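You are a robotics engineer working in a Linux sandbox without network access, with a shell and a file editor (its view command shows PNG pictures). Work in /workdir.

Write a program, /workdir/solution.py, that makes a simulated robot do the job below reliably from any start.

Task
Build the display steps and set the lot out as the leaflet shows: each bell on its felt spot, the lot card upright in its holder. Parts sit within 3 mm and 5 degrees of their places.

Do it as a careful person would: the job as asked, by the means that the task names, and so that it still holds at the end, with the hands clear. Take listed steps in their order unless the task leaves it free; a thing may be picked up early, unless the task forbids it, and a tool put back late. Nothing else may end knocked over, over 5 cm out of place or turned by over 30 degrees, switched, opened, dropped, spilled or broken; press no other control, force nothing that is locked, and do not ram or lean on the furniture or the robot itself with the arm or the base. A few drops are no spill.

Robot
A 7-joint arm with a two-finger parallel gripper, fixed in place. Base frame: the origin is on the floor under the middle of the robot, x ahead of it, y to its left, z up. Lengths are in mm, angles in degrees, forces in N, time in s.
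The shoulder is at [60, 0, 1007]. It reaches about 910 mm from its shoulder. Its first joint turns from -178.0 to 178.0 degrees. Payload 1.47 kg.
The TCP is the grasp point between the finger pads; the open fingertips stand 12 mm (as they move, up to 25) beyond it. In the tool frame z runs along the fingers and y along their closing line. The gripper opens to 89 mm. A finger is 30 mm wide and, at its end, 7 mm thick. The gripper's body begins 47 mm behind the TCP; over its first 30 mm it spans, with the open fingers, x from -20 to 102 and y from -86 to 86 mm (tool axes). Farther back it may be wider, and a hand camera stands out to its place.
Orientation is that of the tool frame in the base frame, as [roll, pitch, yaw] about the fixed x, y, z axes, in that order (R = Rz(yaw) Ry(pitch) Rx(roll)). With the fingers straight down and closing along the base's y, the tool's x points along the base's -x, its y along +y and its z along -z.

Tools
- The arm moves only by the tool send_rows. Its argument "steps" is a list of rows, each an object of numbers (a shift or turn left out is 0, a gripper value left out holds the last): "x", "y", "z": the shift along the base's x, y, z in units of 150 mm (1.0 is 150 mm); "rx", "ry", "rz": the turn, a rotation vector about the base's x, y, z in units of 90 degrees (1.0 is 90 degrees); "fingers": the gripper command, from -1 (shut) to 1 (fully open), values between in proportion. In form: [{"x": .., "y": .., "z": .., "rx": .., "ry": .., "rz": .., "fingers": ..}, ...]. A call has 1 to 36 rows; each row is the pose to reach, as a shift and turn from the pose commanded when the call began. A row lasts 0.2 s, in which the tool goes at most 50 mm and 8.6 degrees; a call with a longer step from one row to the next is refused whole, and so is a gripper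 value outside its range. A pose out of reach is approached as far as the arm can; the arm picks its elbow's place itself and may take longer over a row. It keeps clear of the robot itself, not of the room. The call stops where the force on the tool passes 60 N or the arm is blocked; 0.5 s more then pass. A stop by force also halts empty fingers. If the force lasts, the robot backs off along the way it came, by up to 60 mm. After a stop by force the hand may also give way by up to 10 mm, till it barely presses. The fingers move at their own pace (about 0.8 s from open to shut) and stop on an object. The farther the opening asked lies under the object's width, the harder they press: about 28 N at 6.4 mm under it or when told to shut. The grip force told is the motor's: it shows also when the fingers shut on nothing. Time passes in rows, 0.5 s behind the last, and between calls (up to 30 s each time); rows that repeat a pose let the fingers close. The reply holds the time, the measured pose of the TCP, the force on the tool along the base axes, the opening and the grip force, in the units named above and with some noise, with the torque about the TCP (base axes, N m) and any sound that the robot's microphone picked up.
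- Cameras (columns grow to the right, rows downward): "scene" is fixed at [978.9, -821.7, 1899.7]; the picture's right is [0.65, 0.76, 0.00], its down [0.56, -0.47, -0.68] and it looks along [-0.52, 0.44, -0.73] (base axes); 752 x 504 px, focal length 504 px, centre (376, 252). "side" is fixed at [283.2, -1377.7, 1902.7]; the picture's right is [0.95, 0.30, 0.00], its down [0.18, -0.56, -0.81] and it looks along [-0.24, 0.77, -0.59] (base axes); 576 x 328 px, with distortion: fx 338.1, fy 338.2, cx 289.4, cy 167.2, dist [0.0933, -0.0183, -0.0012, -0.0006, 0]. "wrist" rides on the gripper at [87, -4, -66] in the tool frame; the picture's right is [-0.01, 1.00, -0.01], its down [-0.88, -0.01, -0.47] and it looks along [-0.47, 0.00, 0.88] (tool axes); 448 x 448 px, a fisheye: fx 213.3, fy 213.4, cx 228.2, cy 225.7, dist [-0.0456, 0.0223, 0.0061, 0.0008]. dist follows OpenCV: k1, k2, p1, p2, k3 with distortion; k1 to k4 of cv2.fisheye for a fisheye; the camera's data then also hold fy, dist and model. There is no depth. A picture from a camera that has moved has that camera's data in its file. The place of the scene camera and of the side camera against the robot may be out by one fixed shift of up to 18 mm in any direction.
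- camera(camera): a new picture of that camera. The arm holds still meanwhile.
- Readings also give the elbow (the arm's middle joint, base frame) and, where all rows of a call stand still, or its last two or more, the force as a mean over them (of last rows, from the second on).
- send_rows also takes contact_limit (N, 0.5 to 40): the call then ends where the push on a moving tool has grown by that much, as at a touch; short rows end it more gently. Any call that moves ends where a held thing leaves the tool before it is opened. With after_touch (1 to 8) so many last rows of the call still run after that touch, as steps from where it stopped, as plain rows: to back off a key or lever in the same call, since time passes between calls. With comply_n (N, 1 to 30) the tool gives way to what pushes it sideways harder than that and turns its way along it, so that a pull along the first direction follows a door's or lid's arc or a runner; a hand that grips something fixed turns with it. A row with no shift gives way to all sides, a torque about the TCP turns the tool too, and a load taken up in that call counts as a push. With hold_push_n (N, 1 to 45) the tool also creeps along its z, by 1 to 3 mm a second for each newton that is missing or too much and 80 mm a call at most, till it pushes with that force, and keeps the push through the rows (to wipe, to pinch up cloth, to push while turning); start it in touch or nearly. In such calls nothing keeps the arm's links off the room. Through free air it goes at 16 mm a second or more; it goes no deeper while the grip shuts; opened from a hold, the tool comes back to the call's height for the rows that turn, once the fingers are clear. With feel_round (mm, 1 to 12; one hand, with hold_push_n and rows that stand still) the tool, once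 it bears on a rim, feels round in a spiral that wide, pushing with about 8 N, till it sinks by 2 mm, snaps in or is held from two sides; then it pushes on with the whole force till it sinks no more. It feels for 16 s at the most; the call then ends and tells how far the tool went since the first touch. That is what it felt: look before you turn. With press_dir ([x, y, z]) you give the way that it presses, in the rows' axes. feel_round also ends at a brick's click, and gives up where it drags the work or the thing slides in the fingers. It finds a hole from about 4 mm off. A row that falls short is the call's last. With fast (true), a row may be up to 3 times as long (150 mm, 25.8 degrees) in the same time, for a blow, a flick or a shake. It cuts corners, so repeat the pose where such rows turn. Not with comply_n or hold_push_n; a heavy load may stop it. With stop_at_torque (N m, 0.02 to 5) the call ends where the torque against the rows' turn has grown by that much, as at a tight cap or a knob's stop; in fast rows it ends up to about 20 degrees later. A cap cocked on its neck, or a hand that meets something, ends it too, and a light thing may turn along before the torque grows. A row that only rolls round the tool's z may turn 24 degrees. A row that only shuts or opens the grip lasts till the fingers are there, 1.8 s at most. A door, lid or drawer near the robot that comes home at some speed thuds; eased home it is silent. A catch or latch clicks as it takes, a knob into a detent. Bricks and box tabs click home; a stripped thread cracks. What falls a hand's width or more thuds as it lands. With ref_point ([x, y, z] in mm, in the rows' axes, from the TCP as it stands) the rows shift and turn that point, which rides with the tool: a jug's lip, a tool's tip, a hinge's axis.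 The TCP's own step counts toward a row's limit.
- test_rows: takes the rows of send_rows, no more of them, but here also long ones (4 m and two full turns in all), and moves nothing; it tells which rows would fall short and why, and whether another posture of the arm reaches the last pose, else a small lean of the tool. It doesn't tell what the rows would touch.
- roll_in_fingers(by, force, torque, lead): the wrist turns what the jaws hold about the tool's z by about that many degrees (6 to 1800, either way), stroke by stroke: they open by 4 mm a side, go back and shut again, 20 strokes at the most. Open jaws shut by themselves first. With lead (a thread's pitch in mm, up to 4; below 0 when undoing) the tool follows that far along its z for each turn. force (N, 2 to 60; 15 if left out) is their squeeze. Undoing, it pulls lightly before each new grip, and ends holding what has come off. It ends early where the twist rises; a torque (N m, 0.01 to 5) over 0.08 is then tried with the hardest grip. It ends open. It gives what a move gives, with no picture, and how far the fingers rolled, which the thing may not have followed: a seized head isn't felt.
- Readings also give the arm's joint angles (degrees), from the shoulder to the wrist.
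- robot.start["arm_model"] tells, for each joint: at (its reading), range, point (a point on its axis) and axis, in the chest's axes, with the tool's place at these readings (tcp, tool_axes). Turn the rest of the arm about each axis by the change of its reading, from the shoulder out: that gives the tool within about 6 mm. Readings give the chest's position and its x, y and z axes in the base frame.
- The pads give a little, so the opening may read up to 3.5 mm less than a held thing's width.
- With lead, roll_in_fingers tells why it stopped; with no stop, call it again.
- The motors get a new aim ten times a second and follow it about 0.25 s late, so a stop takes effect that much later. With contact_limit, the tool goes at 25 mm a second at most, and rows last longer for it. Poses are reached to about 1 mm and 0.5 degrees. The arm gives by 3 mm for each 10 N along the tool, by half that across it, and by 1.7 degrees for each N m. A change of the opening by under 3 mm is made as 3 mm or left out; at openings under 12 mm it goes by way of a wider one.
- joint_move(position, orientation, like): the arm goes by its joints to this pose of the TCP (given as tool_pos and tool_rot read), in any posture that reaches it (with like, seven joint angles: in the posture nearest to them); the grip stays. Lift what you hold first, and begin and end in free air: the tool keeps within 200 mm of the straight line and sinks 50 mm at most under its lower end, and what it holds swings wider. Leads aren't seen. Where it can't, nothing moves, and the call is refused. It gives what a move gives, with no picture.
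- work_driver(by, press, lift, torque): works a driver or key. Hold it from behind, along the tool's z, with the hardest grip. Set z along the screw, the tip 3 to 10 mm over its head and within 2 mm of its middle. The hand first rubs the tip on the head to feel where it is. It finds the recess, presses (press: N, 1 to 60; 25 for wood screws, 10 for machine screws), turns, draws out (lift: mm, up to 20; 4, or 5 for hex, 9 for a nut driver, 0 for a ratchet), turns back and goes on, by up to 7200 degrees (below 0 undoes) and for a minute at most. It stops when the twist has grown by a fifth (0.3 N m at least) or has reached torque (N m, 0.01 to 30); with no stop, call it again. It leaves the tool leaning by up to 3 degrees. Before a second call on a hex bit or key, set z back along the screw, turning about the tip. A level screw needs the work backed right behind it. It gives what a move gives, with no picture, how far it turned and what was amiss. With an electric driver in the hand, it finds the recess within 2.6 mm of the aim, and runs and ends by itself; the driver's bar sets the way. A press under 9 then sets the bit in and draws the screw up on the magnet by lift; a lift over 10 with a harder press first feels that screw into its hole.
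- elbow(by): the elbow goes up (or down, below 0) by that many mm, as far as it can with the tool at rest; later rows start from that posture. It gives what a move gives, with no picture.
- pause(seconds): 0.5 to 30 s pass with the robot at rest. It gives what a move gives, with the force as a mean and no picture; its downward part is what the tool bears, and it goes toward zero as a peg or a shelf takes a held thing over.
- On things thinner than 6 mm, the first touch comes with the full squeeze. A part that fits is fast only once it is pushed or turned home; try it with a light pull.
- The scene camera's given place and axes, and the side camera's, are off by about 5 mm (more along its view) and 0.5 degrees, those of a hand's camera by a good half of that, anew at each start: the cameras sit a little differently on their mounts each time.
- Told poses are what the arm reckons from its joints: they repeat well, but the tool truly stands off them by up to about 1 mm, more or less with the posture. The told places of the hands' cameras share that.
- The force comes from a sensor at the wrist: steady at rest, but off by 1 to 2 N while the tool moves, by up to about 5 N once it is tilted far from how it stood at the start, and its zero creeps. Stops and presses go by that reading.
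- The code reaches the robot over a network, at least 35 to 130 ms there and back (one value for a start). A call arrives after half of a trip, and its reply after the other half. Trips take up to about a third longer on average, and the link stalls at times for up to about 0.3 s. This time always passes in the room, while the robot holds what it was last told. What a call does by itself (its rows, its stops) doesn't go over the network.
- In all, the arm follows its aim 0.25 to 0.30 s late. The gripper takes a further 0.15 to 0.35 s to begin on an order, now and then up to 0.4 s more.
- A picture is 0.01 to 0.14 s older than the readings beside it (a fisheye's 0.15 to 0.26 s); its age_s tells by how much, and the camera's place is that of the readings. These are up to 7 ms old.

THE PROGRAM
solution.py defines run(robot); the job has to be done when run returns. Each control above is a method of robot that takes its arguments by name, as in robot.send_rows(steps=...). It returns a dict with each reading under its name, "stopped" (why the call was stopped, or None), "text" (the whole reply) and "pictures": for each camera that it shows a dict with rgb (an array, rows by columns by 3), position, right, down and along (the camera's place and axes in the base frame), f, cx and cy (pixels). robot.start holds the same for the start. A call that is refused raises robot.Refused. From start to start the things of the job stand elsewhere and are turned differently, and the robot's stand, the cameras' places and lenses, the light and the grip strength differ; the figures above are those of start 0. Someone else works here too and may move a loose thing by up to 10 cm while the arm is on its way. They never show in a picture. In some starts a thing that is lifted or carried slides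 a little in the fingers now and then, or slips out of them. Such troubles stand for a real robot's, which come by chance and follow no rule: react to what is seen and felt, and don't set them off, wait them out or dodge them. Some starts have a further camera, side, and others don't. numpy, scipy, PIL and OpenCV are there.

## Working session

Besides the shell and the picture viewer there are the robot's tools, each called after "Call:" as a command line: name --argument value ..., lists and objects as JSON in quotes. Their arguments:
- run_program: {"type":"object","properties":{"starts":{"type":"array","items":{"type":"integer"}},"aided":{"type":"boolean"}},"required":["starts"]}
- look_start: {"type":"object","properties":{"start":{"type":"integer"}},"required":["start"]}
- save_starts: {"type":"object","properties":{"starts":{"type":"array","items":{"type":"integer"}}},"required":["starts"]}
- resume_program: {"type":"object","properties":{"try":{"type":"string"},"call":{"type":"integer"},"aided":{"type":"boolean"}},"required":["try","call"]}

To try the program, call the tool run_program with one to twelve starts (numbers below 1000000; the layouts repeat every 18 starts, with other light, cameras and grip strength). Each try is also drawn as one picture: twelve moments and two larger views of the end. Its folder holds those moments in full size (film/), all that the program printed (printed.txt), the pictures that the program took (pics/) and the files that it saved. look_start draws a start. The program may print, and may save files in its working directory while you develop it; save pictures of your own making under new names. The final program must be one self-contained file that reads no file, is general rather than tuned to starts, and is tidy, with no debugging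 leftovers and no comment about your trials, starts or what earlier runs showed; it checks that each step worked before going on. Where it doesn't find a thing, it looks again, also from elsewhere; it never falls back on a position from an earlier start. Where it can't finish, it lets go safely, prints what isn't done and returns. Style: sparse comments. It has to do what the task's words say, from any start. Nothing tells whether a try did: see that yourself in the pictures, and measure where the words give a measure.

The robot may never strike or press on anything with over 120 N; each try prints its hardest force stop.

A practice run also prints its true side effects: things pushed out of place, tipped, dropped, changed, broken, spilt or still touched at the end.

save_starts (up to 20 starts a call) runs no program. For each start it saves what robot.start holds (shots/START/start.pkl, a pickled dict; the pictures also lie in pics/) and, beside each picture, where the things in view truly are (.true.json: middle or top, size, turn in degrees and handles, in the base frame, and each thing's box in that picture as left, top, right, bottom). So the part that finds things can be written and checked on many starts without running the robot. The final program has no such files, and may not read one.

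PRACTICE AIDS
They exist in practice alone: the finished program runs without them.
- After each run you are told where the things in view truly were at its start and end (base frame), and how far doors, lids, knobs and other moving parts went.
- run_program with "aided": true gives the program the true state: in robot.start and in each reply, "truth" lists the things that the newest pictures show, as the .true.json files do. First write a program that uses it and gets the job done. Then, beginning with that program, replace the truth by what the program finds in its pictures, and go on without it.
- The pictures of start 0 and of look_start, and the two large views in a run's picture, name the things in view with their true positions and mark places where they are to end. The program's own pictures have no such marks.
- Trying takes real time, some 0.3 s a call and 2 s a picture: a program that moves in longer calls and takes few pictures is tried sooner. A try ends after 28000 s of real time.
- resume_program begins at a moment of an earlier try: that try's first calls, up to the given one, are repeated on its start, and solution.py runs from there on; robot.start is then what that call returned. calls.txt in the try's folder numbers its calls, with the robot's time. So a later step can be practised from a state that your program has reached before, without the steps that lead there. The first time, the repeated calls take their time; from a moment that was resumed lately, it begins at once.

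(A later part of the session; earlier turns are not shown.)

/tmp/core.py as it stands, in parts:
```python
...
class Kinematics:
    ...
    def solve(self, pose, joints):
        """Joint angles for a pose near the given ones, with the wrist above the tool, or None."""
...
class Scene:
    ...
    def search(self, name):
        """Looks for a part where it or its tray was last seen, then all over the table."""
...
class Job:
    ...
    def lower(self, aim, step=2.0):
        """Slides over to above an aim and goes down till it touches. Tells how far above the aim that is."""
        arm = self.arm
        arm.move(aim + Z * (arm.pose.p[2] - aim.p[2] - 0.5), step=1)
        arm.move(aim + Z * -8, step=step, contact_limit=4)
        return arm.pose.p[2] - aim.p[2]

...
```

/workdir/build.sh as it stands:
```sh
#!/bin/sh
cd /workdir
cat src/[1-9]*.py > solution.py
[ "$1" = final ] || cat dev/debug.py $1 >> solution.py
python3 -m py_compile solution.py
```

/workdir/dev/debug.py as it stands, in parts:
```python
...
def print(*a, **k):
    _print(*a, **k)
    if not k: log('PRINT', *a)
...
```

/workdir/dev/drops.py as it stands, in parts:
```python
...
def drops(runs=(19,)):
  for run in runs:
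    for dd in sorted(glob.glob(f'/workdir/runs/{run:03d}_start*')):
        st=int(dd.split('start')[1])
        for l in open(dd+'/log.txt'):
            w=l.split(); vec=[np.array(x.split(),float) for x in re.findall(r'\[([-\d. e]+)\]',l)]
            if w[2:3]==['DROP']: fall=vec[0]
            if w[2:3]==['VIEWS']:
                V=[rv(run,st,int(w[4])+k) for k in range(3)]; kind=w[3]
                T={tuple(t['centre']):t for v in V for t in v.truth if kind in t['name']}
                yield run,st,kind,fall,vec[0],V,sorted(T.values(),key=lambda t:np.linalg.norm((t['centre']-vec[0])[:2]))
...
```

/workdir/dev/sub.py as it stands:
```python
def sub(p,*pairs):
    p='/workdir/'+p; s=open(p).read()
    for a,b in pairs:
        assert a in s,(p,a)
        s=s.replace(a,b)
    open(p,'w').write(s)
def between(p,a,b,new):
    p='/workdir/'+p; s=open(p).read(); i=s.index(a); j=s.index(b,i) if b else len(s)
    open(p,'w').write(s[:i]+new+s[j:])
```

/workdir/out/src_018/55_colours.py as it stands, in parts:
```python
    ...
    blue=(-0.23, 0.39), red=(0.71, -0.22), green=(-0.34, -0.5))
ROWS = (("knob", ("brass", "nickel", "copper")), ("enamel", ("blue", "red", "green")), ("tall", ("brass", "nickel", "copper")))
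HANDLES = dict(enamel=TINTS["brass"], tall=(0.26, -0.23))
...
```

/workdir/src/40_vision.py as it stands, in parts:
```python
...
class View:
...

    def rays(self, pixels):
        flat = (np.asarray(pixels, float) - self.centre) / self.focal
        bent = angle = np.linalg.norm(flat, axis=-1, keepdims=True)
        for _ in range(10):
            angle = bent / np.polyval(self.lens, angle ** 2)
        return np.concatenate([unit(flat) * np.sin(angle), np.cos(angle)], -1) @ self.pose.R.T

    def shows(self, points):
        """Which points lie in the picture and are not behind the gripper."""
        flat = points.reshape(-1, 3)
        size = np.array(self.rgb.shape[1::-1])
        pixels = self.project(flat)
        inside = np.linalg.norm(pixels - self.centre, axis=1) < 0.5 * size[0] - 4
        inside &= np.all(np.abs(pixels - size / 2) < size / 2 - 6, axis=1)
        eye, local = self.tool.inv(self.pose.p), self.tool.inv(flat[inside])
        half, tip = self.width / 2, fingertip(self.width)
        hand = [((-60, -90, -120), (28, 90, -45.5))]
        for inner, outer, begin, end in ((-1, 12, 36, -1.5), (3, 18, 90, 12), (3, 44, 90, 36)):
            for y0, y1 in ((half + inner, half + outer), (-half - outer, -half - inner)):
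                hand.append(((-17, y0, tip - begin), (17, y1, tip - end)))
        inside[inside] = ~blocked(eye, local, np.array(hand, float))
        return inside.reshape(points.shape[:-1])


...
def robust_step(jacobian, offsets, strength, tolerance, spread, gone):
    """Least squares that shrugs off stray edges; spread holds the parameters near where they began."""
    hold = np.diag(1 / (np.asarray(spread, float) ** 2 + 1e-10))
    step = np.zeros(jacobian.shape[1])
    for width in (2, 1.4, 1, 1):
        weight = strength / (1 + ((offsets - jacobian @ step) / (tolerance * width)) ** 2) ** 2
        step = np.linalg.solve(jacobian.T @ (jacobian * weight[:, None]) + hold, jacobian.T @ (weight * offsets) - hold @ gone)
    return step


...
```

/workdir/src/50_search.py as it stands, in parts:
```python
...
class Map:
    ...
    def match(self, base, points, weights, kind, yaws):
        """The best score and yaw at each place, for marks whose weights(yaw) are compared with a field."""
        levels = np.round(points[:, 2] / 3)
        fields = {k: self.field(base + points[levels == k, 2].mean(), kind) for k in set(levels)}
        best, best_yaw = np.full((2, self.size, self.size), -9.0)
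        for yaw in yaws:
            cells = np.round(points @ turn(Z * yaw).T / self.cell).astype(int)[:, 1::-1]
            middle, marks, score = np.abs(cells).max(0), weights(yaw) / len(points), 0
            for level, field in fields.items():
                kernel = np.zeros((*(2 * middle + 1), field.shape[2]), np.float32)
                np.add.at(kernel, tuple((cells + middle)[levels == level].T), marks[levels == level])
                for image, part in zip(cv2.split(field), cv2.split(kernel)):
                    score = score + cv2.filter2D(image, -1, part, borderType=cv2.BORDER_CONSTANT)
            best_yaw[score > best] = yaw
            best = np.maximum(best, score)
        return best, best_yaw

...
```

```bash
cd /workdir; sed -n '50,95p' runs/021_start49/log.txt | cut -c1-170; awk '$1>=262 && $1<=306' runs/021_start49/replies.txt | python3 -c "
import sys,re
for l in sys.stdin:
    g=lambda k:(re.search(k+r': ([^|]*)',l) or [0,''])[1].strip()
    if 'camera' in l.split()[1]: continue
    print(l.split()[0],l.split()[1],g('tool_pos'),g('tool_rot'),g('contact_force'),g('grip_width'),'STOP' if 'stop' in l.lower() else '')
"
```

```text
 309.3 c186   held v43 brace 0.91 [ 0.8 -0.2 -3.6] [-0.   0.  -0.1] w 5.90 lag [-0.1   0.05] SLID
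 309.3 c186   confirm v43 board True 0.77 [-0.06  0.    0.02] -0.02
 311.4 c187 touch brace [ 0.2 -0.   0.3] free
 318.9 c189 touch brace [0.4 0.  8.3] 
 320.3 c190 touch brace [ 0.3  0.1 10. ] 
 321.4 c192   held v44 brace 0.91 [ 0.6 -0.1 -3.3] [-0.  -0.  -0.1] w 5.90 lag [-0.4 -0.2] SLID
 321.4 c192   confirm v44 board True 0.77 [ 0.34 -0.21  0.08] 0.06
 326.6 c196   confirm v45 board True 0.78 [-0.43  0.2   0.05] 0.02
 326.6 c196   confirm v45 brace True 0.87 [ 0.07  0.02 -0.  ] 0.02
 326.6 c196 sits1 brace True 0.87 [-0.1  0.  -0. ] 0.00
 333.1 c201   confirm v46 tread True 0.84 [0.46 0.19 0.03] -0.44
 336.0 c204   confirm v47 tread True 0.82 [-0.31  0.14  0.03] 0.01
 346.3 c212 pick tread w 0.15 lean 0 side 0 [0.4 0.2 0.6]
 350.4 c216 STOPPED the held thing left the tool; the commanded pose is now the measured one
 350.4 c216 TEXT heard: thud
 352.2 c216 PRINT Setting the tread: the part slipped out of the fingers.
 368.2 c229 spot v51 tread tread 0.83 [476. 344. 753.] 20*
 402.2 c234   confirm v52 tread True 0.82 [ 0.29 -0.39 -0.25] -0.23
 405.1 c237   confirm v53 tread True 0.78 [-0.03  0.3   0.7 ] 0.17
 412.0 c242 touch None [-1.2  1.9 11.3] 
 418.1 c246 PRINT Setting the tread: the fingers missed the tread.
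 433.0 c259 spot v56 tread tread 0.83 [477. 346. 753.] 19*
 468.2 c264   confirm v57 tread True 0.82 [-0.   -0.65 -0.33] -0.19
 471.1 c267   confirm v58 tread True 0.80 [0.14 0.25 0.29] 0.00
 475.7 c270 touch None [-1.   1.   2.8] 
 479.5 c273 touch None [-1.8  3.6 11.4] 
 480.4 c275 STOPPED stopped in row 1: the held thing left the tool; the commanded pose is now the measured one
 482.2 c275 PRINT Setting the tread: the part slipped out of the fingers.
 498.2 c288 spot v61 tread tread 0.84 [482. 339. 754.] 21*
 531.1 c293   confirm v62 tread True 0.77 [ 0.02 -0.58 -0.51] -0.17
 534.0 c296   confirm v63 tread True 0.74 [0.05 0.35 0.66] 0.09
 541.1 c301 touch None [-1.2  2.3 10.1] 
 546.4 c306 pick tread w 0.15 lean 0 side 0 [ 0.4  0.3 11.9]
 554.2 c312   held v65 tread 0.85 [-0.1 -0.2  0.4] [ 0. -0. -0.] w 51.10 lag [-0.33  0.33] 
 554.2 c312   confirm v65 board True 0.72 [ 2.77 -3.62  0.05] -0.14
 559.0 c316   held v66 tread 0.85 [-0.3  0.2  0.2] [ 0. -0. -0.] w 51.10 lag [-0.29  0.73] 
 559.0 c316   confirm v66 board True 0.78 [ 0.19 -0.44 -0.02] 0.07
 561.5 c317 touch tread [-0.4  0.7 -0.3] free
 565.4 c319 touch tread [0.  0.6 8.6] 
 566.8 c320 touch tread [ 0.1 -0.1 10. ] 
 567.9 c322   held v67 tread 0.81 [ 0.1 -0.2  0.1] [ 0.  -0.1  0. ] w 51.10 lag [0.  0.1] 
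 567.9 c322   confirm v67 board True 0.72 [-0.39  0.27  0.1 ] -0.05
 573.2 c326   confirm v68 board True 0.72 [ 0.4  -0.14 -0.  ] 0.04
 573.2 c326   confirm v68 tread True 0.77 [ 0.36 -0.49  0.02] 0.08
 573.2 c326 sits1 tread True 0.77 [-0.   0.6  0. ] 0.00
 580.2 c332   confirm v69 tread True 0.83 [0.46 0.39 0.01] 0.17
262 send_rows [454.5, 381.5, 873.3] [160.8, 0.3, 32.8] [-0.5, 0.1, 0.3] 58.0 
263 pause [454.4, 381.4, 873.6] [160.8, 0.3, 32.8] [-0.5, 0.1, -0.1] 58.0 
265 send_rows [465.8, 363.3, 811.3] [159.8, 0.4, 32.7] [-0.6, 0.2, 0.3] 58.0 
266 pause [465.6, 363.6, 811.7] [159.8, 0.4, 32.7] [-0.6, 0.0, 0.2] 58.0 
268 send_rows [466.8, 361.8, 807.1] [159.8, 0.4, 32.7] [-0.5, 0.1, 0.0] 58.0 
269 send_rows [471.1, 354.5, 782.5] [159.8, 0.4, 32.7] [-0.4, 0.5, 0.1] 58.0 
270 send_rows [471.4, 354.0, 779.8] [159.7, 0.4, 32.7] [-1.1, 0.3, 1.2] 58.0 STOP
271 send_rows [471.6, 353.4, 781.1] [159.8, 0.4, 32.7] [-0.7, 0.3, 0.2] 58.0 
272 send_rows [472.5, 354.2, 781.2] [159.8, 0.4, 32.2] [-0.3, 0.3, 0.8] 52.1 
273 send_rows [472.1, 354.2, 780.9] [159.5, 0.2, 32.2] [-1.1, 0.0, 1.3] 52.1 STOP
274 send_rows [471.9, 354.3, 782.3] [159.7, 0.7, 32.7] [-0.6, 0.3, 0.9] 52.1 
275 send_rows [472.4, 353.7, 783.5] [159.7, 0.1, 32.9] [-0.4, 0.9, 0.8] 0.0 STOP
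276 pause [472.7, 353.6, 783.6] [159.7, 0.1, 32.8] [-0.6, 0.3, 0.4] 0.0 
277 send_rows [459.1, 373.7, 849.2] [159.8, 0.1, 32.9] [-0.6, 0.1, 0.1] 0.0 
278 send_rows [459.3, 373.7, 849.3] [159.7, 0.1, 32.8] [-0.6, 0.2, -0.1] 88.7 
279 send_rows [459.5, 373.9, 920.1] [159.8, 0.1, 32.9] [-0.6, 0.3, 0.0] 88.7 
280 joint_move [439.6, 225.0, 929.2] [-179.9, -22.0, 39.4] [-0.4, 0.0, 0.2] 88.7 
281 pause [439.5, 225.2, 929.0] [-179.9, -22.0, 39.5] [-0.3, 0.0, 0.0] 88.7 
283 joint_move [470.9, 334.6, 929.2] [-179.9, -22.0, 39.5] [-0.4, 0.0, 0.0] 88.7 
284 pause [470.8, 335.0, 929.1] [-179.9, -22.0, 39.5] [-0.5, 0.1, 0.1] 88.7 
286 joint_move [356.6, 326.8, 929.3] [179.8, -21.9, 39.7] [-0.4, 0.1, -0.1] 88.7 
287 pause [356.5, 326.7, 929.3] [179.8, -21.9, 39.7] [-0.5, 0.0, -0.1] 88.7 
289 joint_move [457.3, 378.3, 919.1] [158.5, 0.1, 32.8] [-0.8, 0.3, 0.2] 88.7 
290 send_rows [457.2, 378.3, 919.2] [158.6, 0.1, 32.8] [-0.7, 0.2, 0.1] 58.0 
291 send_rows [457.7, 378.4, 872.5] [158.5, 0.1, 32.8] [-0.6, 0.2, 0.2] 58.0 
292 pause [457.5, 378.4, 872.5] [158.6, 0.1, 32.8] [-0.6, 0.2, 0.2] 58.0 
294 send_rows [470.6, 358.0, 810.8] [158.4, 0.4, 32.6] [-0.7, 0.0, 0.2] 58.0 
295 pause [470.7, 358.1, 811.1] [158.4, 0.4, 32.6] [-0.5, 0.3, 0.2] 58.0 
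297 send_rows [469.4, 357.5, 807.8] [158.4, 0.4, 32.6] [-0.7, 0.2, 0.0] 58.0 
298 send_rows [475.2, 349.2, 783.5] [158.4, 0.4, 32.6] [-0.7, 0.2, 0.2] 58.0 
299 send_rows [475.9, 348.2, 779.2] [158.3, 0.3, 32.6] [-2.2, 0.9, 2.8] 58.0 
300 send_rows [476.6, 346.7, 780.4] [157.9, 0.1, 32.5] [-2.8, -0.7, 6.1] 53.6 
301 send_rows [476.2, 347.2, 780.5] [157.7, 0.1, 32.4] [-1.5, -0.2, 2.0] 52.7 STOP
302 send_rows [476.1, 347.3, 781.3] [158.4, 0.3, 32.7] [-0.2, -1.1, 1.7] 52.4 
303 send_rows [475.4, 348.9, 781.4] [158.5, 0.2, 32.7] [-0.8, 0.3, 2.1] 51.1 
304 pause [475.5, 348.8, 781.3] [158.5, 0.0, 32.8] [-0.5, 1.2, 3.6] 51.1 
305 pause [475.6, 348.8, 781.3] [158.5, 0.0, 32.8] [-0.5, 1.4, 2.9] 51.1 
```

```bash
cd /workdir; cp -r src out/src_021; cd dev; python3 - <<'EOF'
from sub import *
between('src/40_vision.py','    def rays(self, pixels):','    def shows(self, points):','')
sub('src/40_vision.py',("        step = np.linalg.solve(jacobian.T @ (jacobian * weight[:, None]) + hold, jacobian.T @ (weight * offsets) - hold @ gone)\n",
 "        weighted = jacobian.T * weight\n        step = np.linalg.solve(weighted @ jacobian + hold, weighted @ offsets - hold @ gone)\n"))
sub('src/55_colours.py',('ROWS = (("knob", ("brass", "nickel", "copper")), ("enamel", ("blue", "red", "green")), ("tall", ("brass", "nickel", "copper")))',
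 'METALS, ENAMELS = ("brass", "nickel", "copper"), ("blue", "red", "green")\nROWS = (("knob", METALS), ("enamel", ENAMELS), ("tall", METALS))'))
sub('src/50_search.py',("        best, best_yaw = np.full((2, self.size, self.size), -9.0)","        top, top_yaw = np.full((2, self.size, self.size), -9.0)"),
 ("            best_yaw[score > best] = yaw\n            best = np.maximum(best, score)\n        return best, best_yaw","            top_yaw[score > top] = yaw\n            top = np.maximum(top, score)\n        return top, top_yaw"))
EOF
cd ..; ./build.sh final; python3 dev/lint.py
cat > dev/ends.py <<'EOF'
"""ends.py RUN [starts]: leaflet view and the last three wrist views of each try."""
import sys,glob,json,cv2,numpy as np
run=int(sys.argv[1]); want=[int(a) for a in sys.argv[2:]]
rows=[]
for d in sorted(glob.glob(f'/workdir/runs/{run:03d}_start*'),key=lambda d:int(d.split('start')[1])):
    s=int(d.split('start')[1])
    if want and s not in want: continue
    P=sorted(glob.glob(d+'/pics/*_wrist.png'),key=lambda p:int(p.split('/')[-1].split('_')[0]))
    def crop(p,h,dy=0):
        im=cv2.imread(p); c=json.load(open(p[:-4]+'.json')); x,y=int(c['cx']),int(c['cy'])+dy
        return cv2.resize(im[y-h:y+h,x-h:x+h],(380,380),interpolation=cv2.INTER_CUBIC)
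    r=np.hstack([crop(P[10],70)]+[crop(p,150) for p in P[-3:]])
    cv2.putText(r,str(s),(5,25),0,0.9,(0,0,255),2); rows.append(r)
cv2.imwrite('/workdir/out/a.png',np.vstack(rows))
EOF
python3 dev/ends.py 21 46 47 48
```

```text
unused local seen_from focal
1609 lines
```

View /workdir/out/a.png

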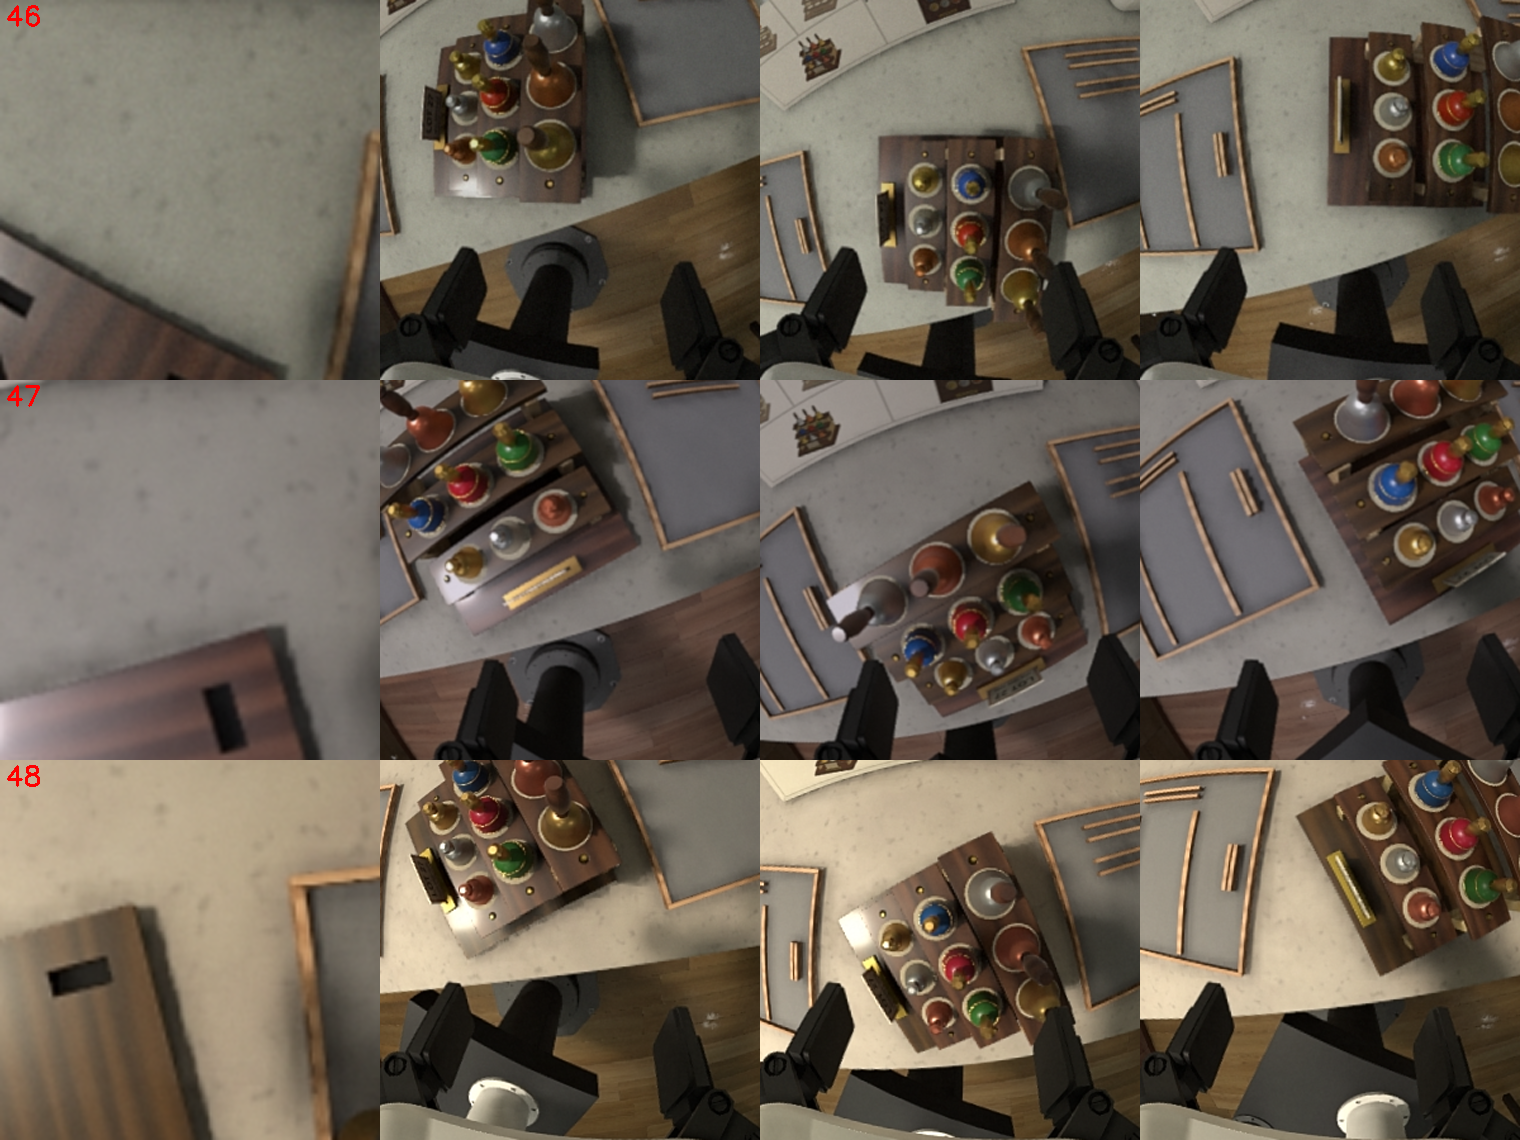

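```bash
cd /workdir; sed -i 's/crop(P\[10\],70)/crop(P[10],55,-110)/' dev/ends.py; python3 dev/ends.py 21 50 54 55
```

```text
(no output)
```

View /workdir/out/a.png

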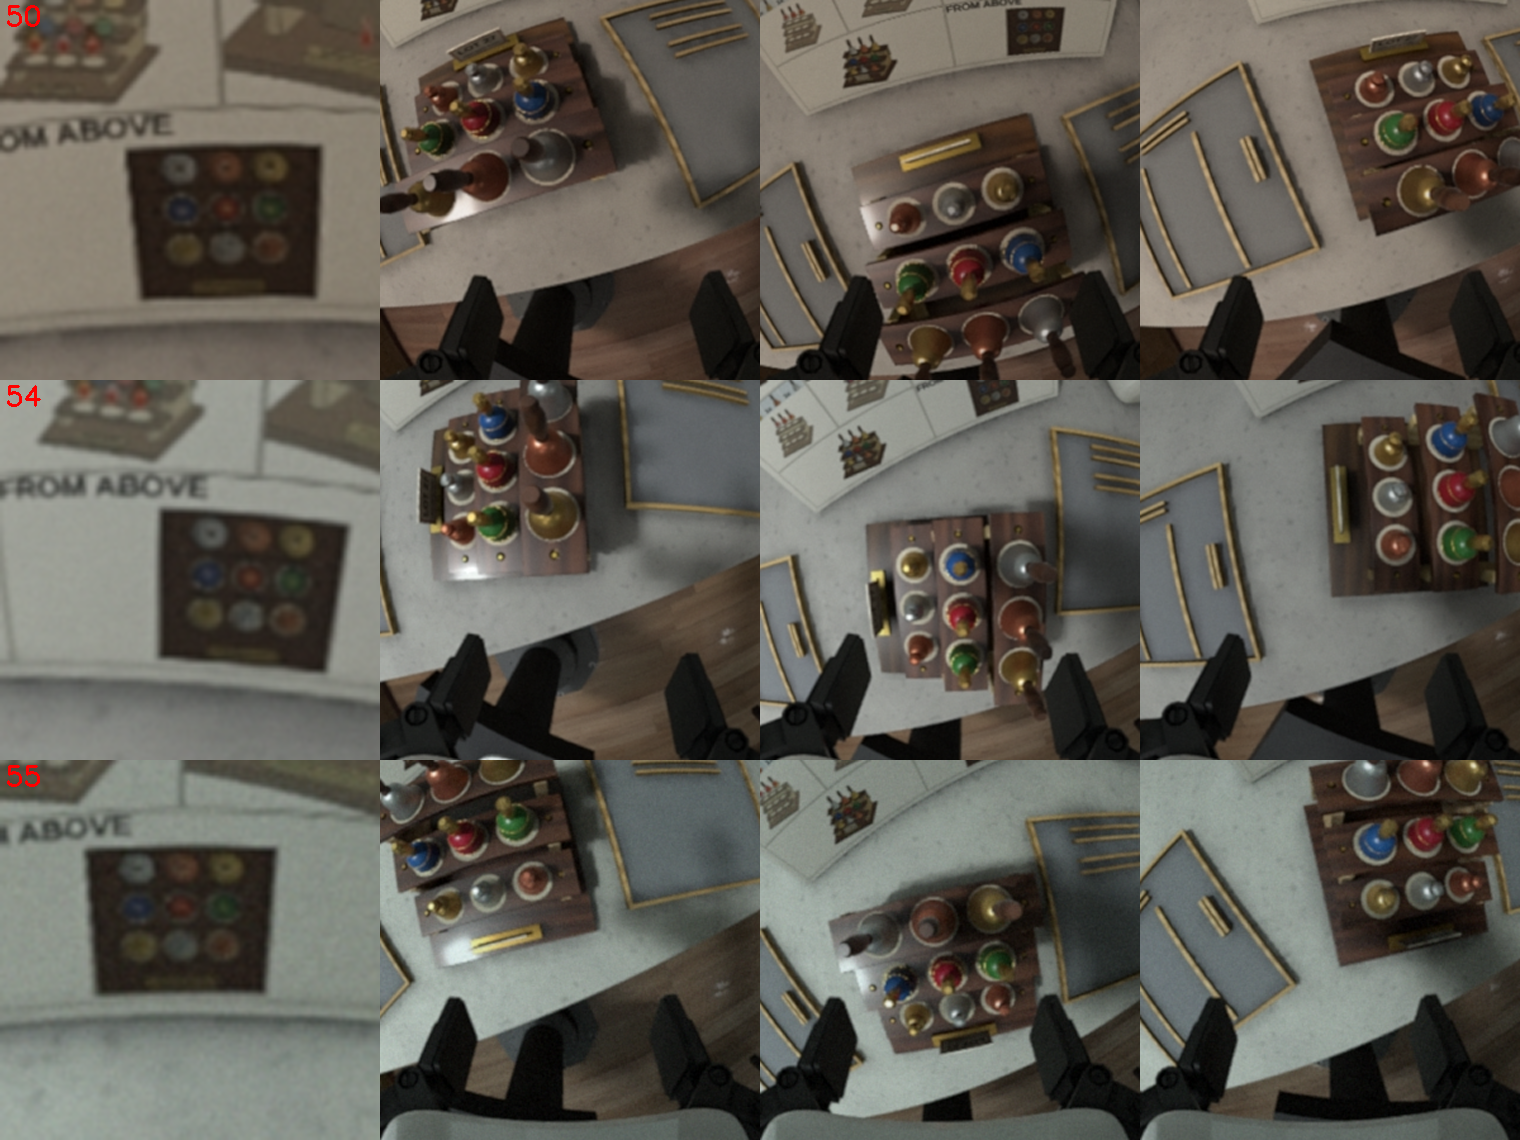

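```bash
cd /workdir; ./build.sh final; python3 dev/lint.py; tail -15 solution.py; md5sum solution.py
```

```text
unused local seen_from focal
1609 lines
            self.put_back()


def run(robot):
    job = Job(robot)
    try:
        job.run()
        print("The steps are built and the lot is set out.")
    except Trouble as trouble:
        left = [step.name for step in job.steps if step.part is None]
        print(f"Stopped because {trouble}. Not done: {', '.join(left) or 'all of it'}.")
    try:
        job.withdraw()
    except Trouble as trouble:
        print(f"The hand could not be taken clear: {trouble}.")
0e0a3cc808b1c01c9f3f8b4e29b61e55  solution.py
```

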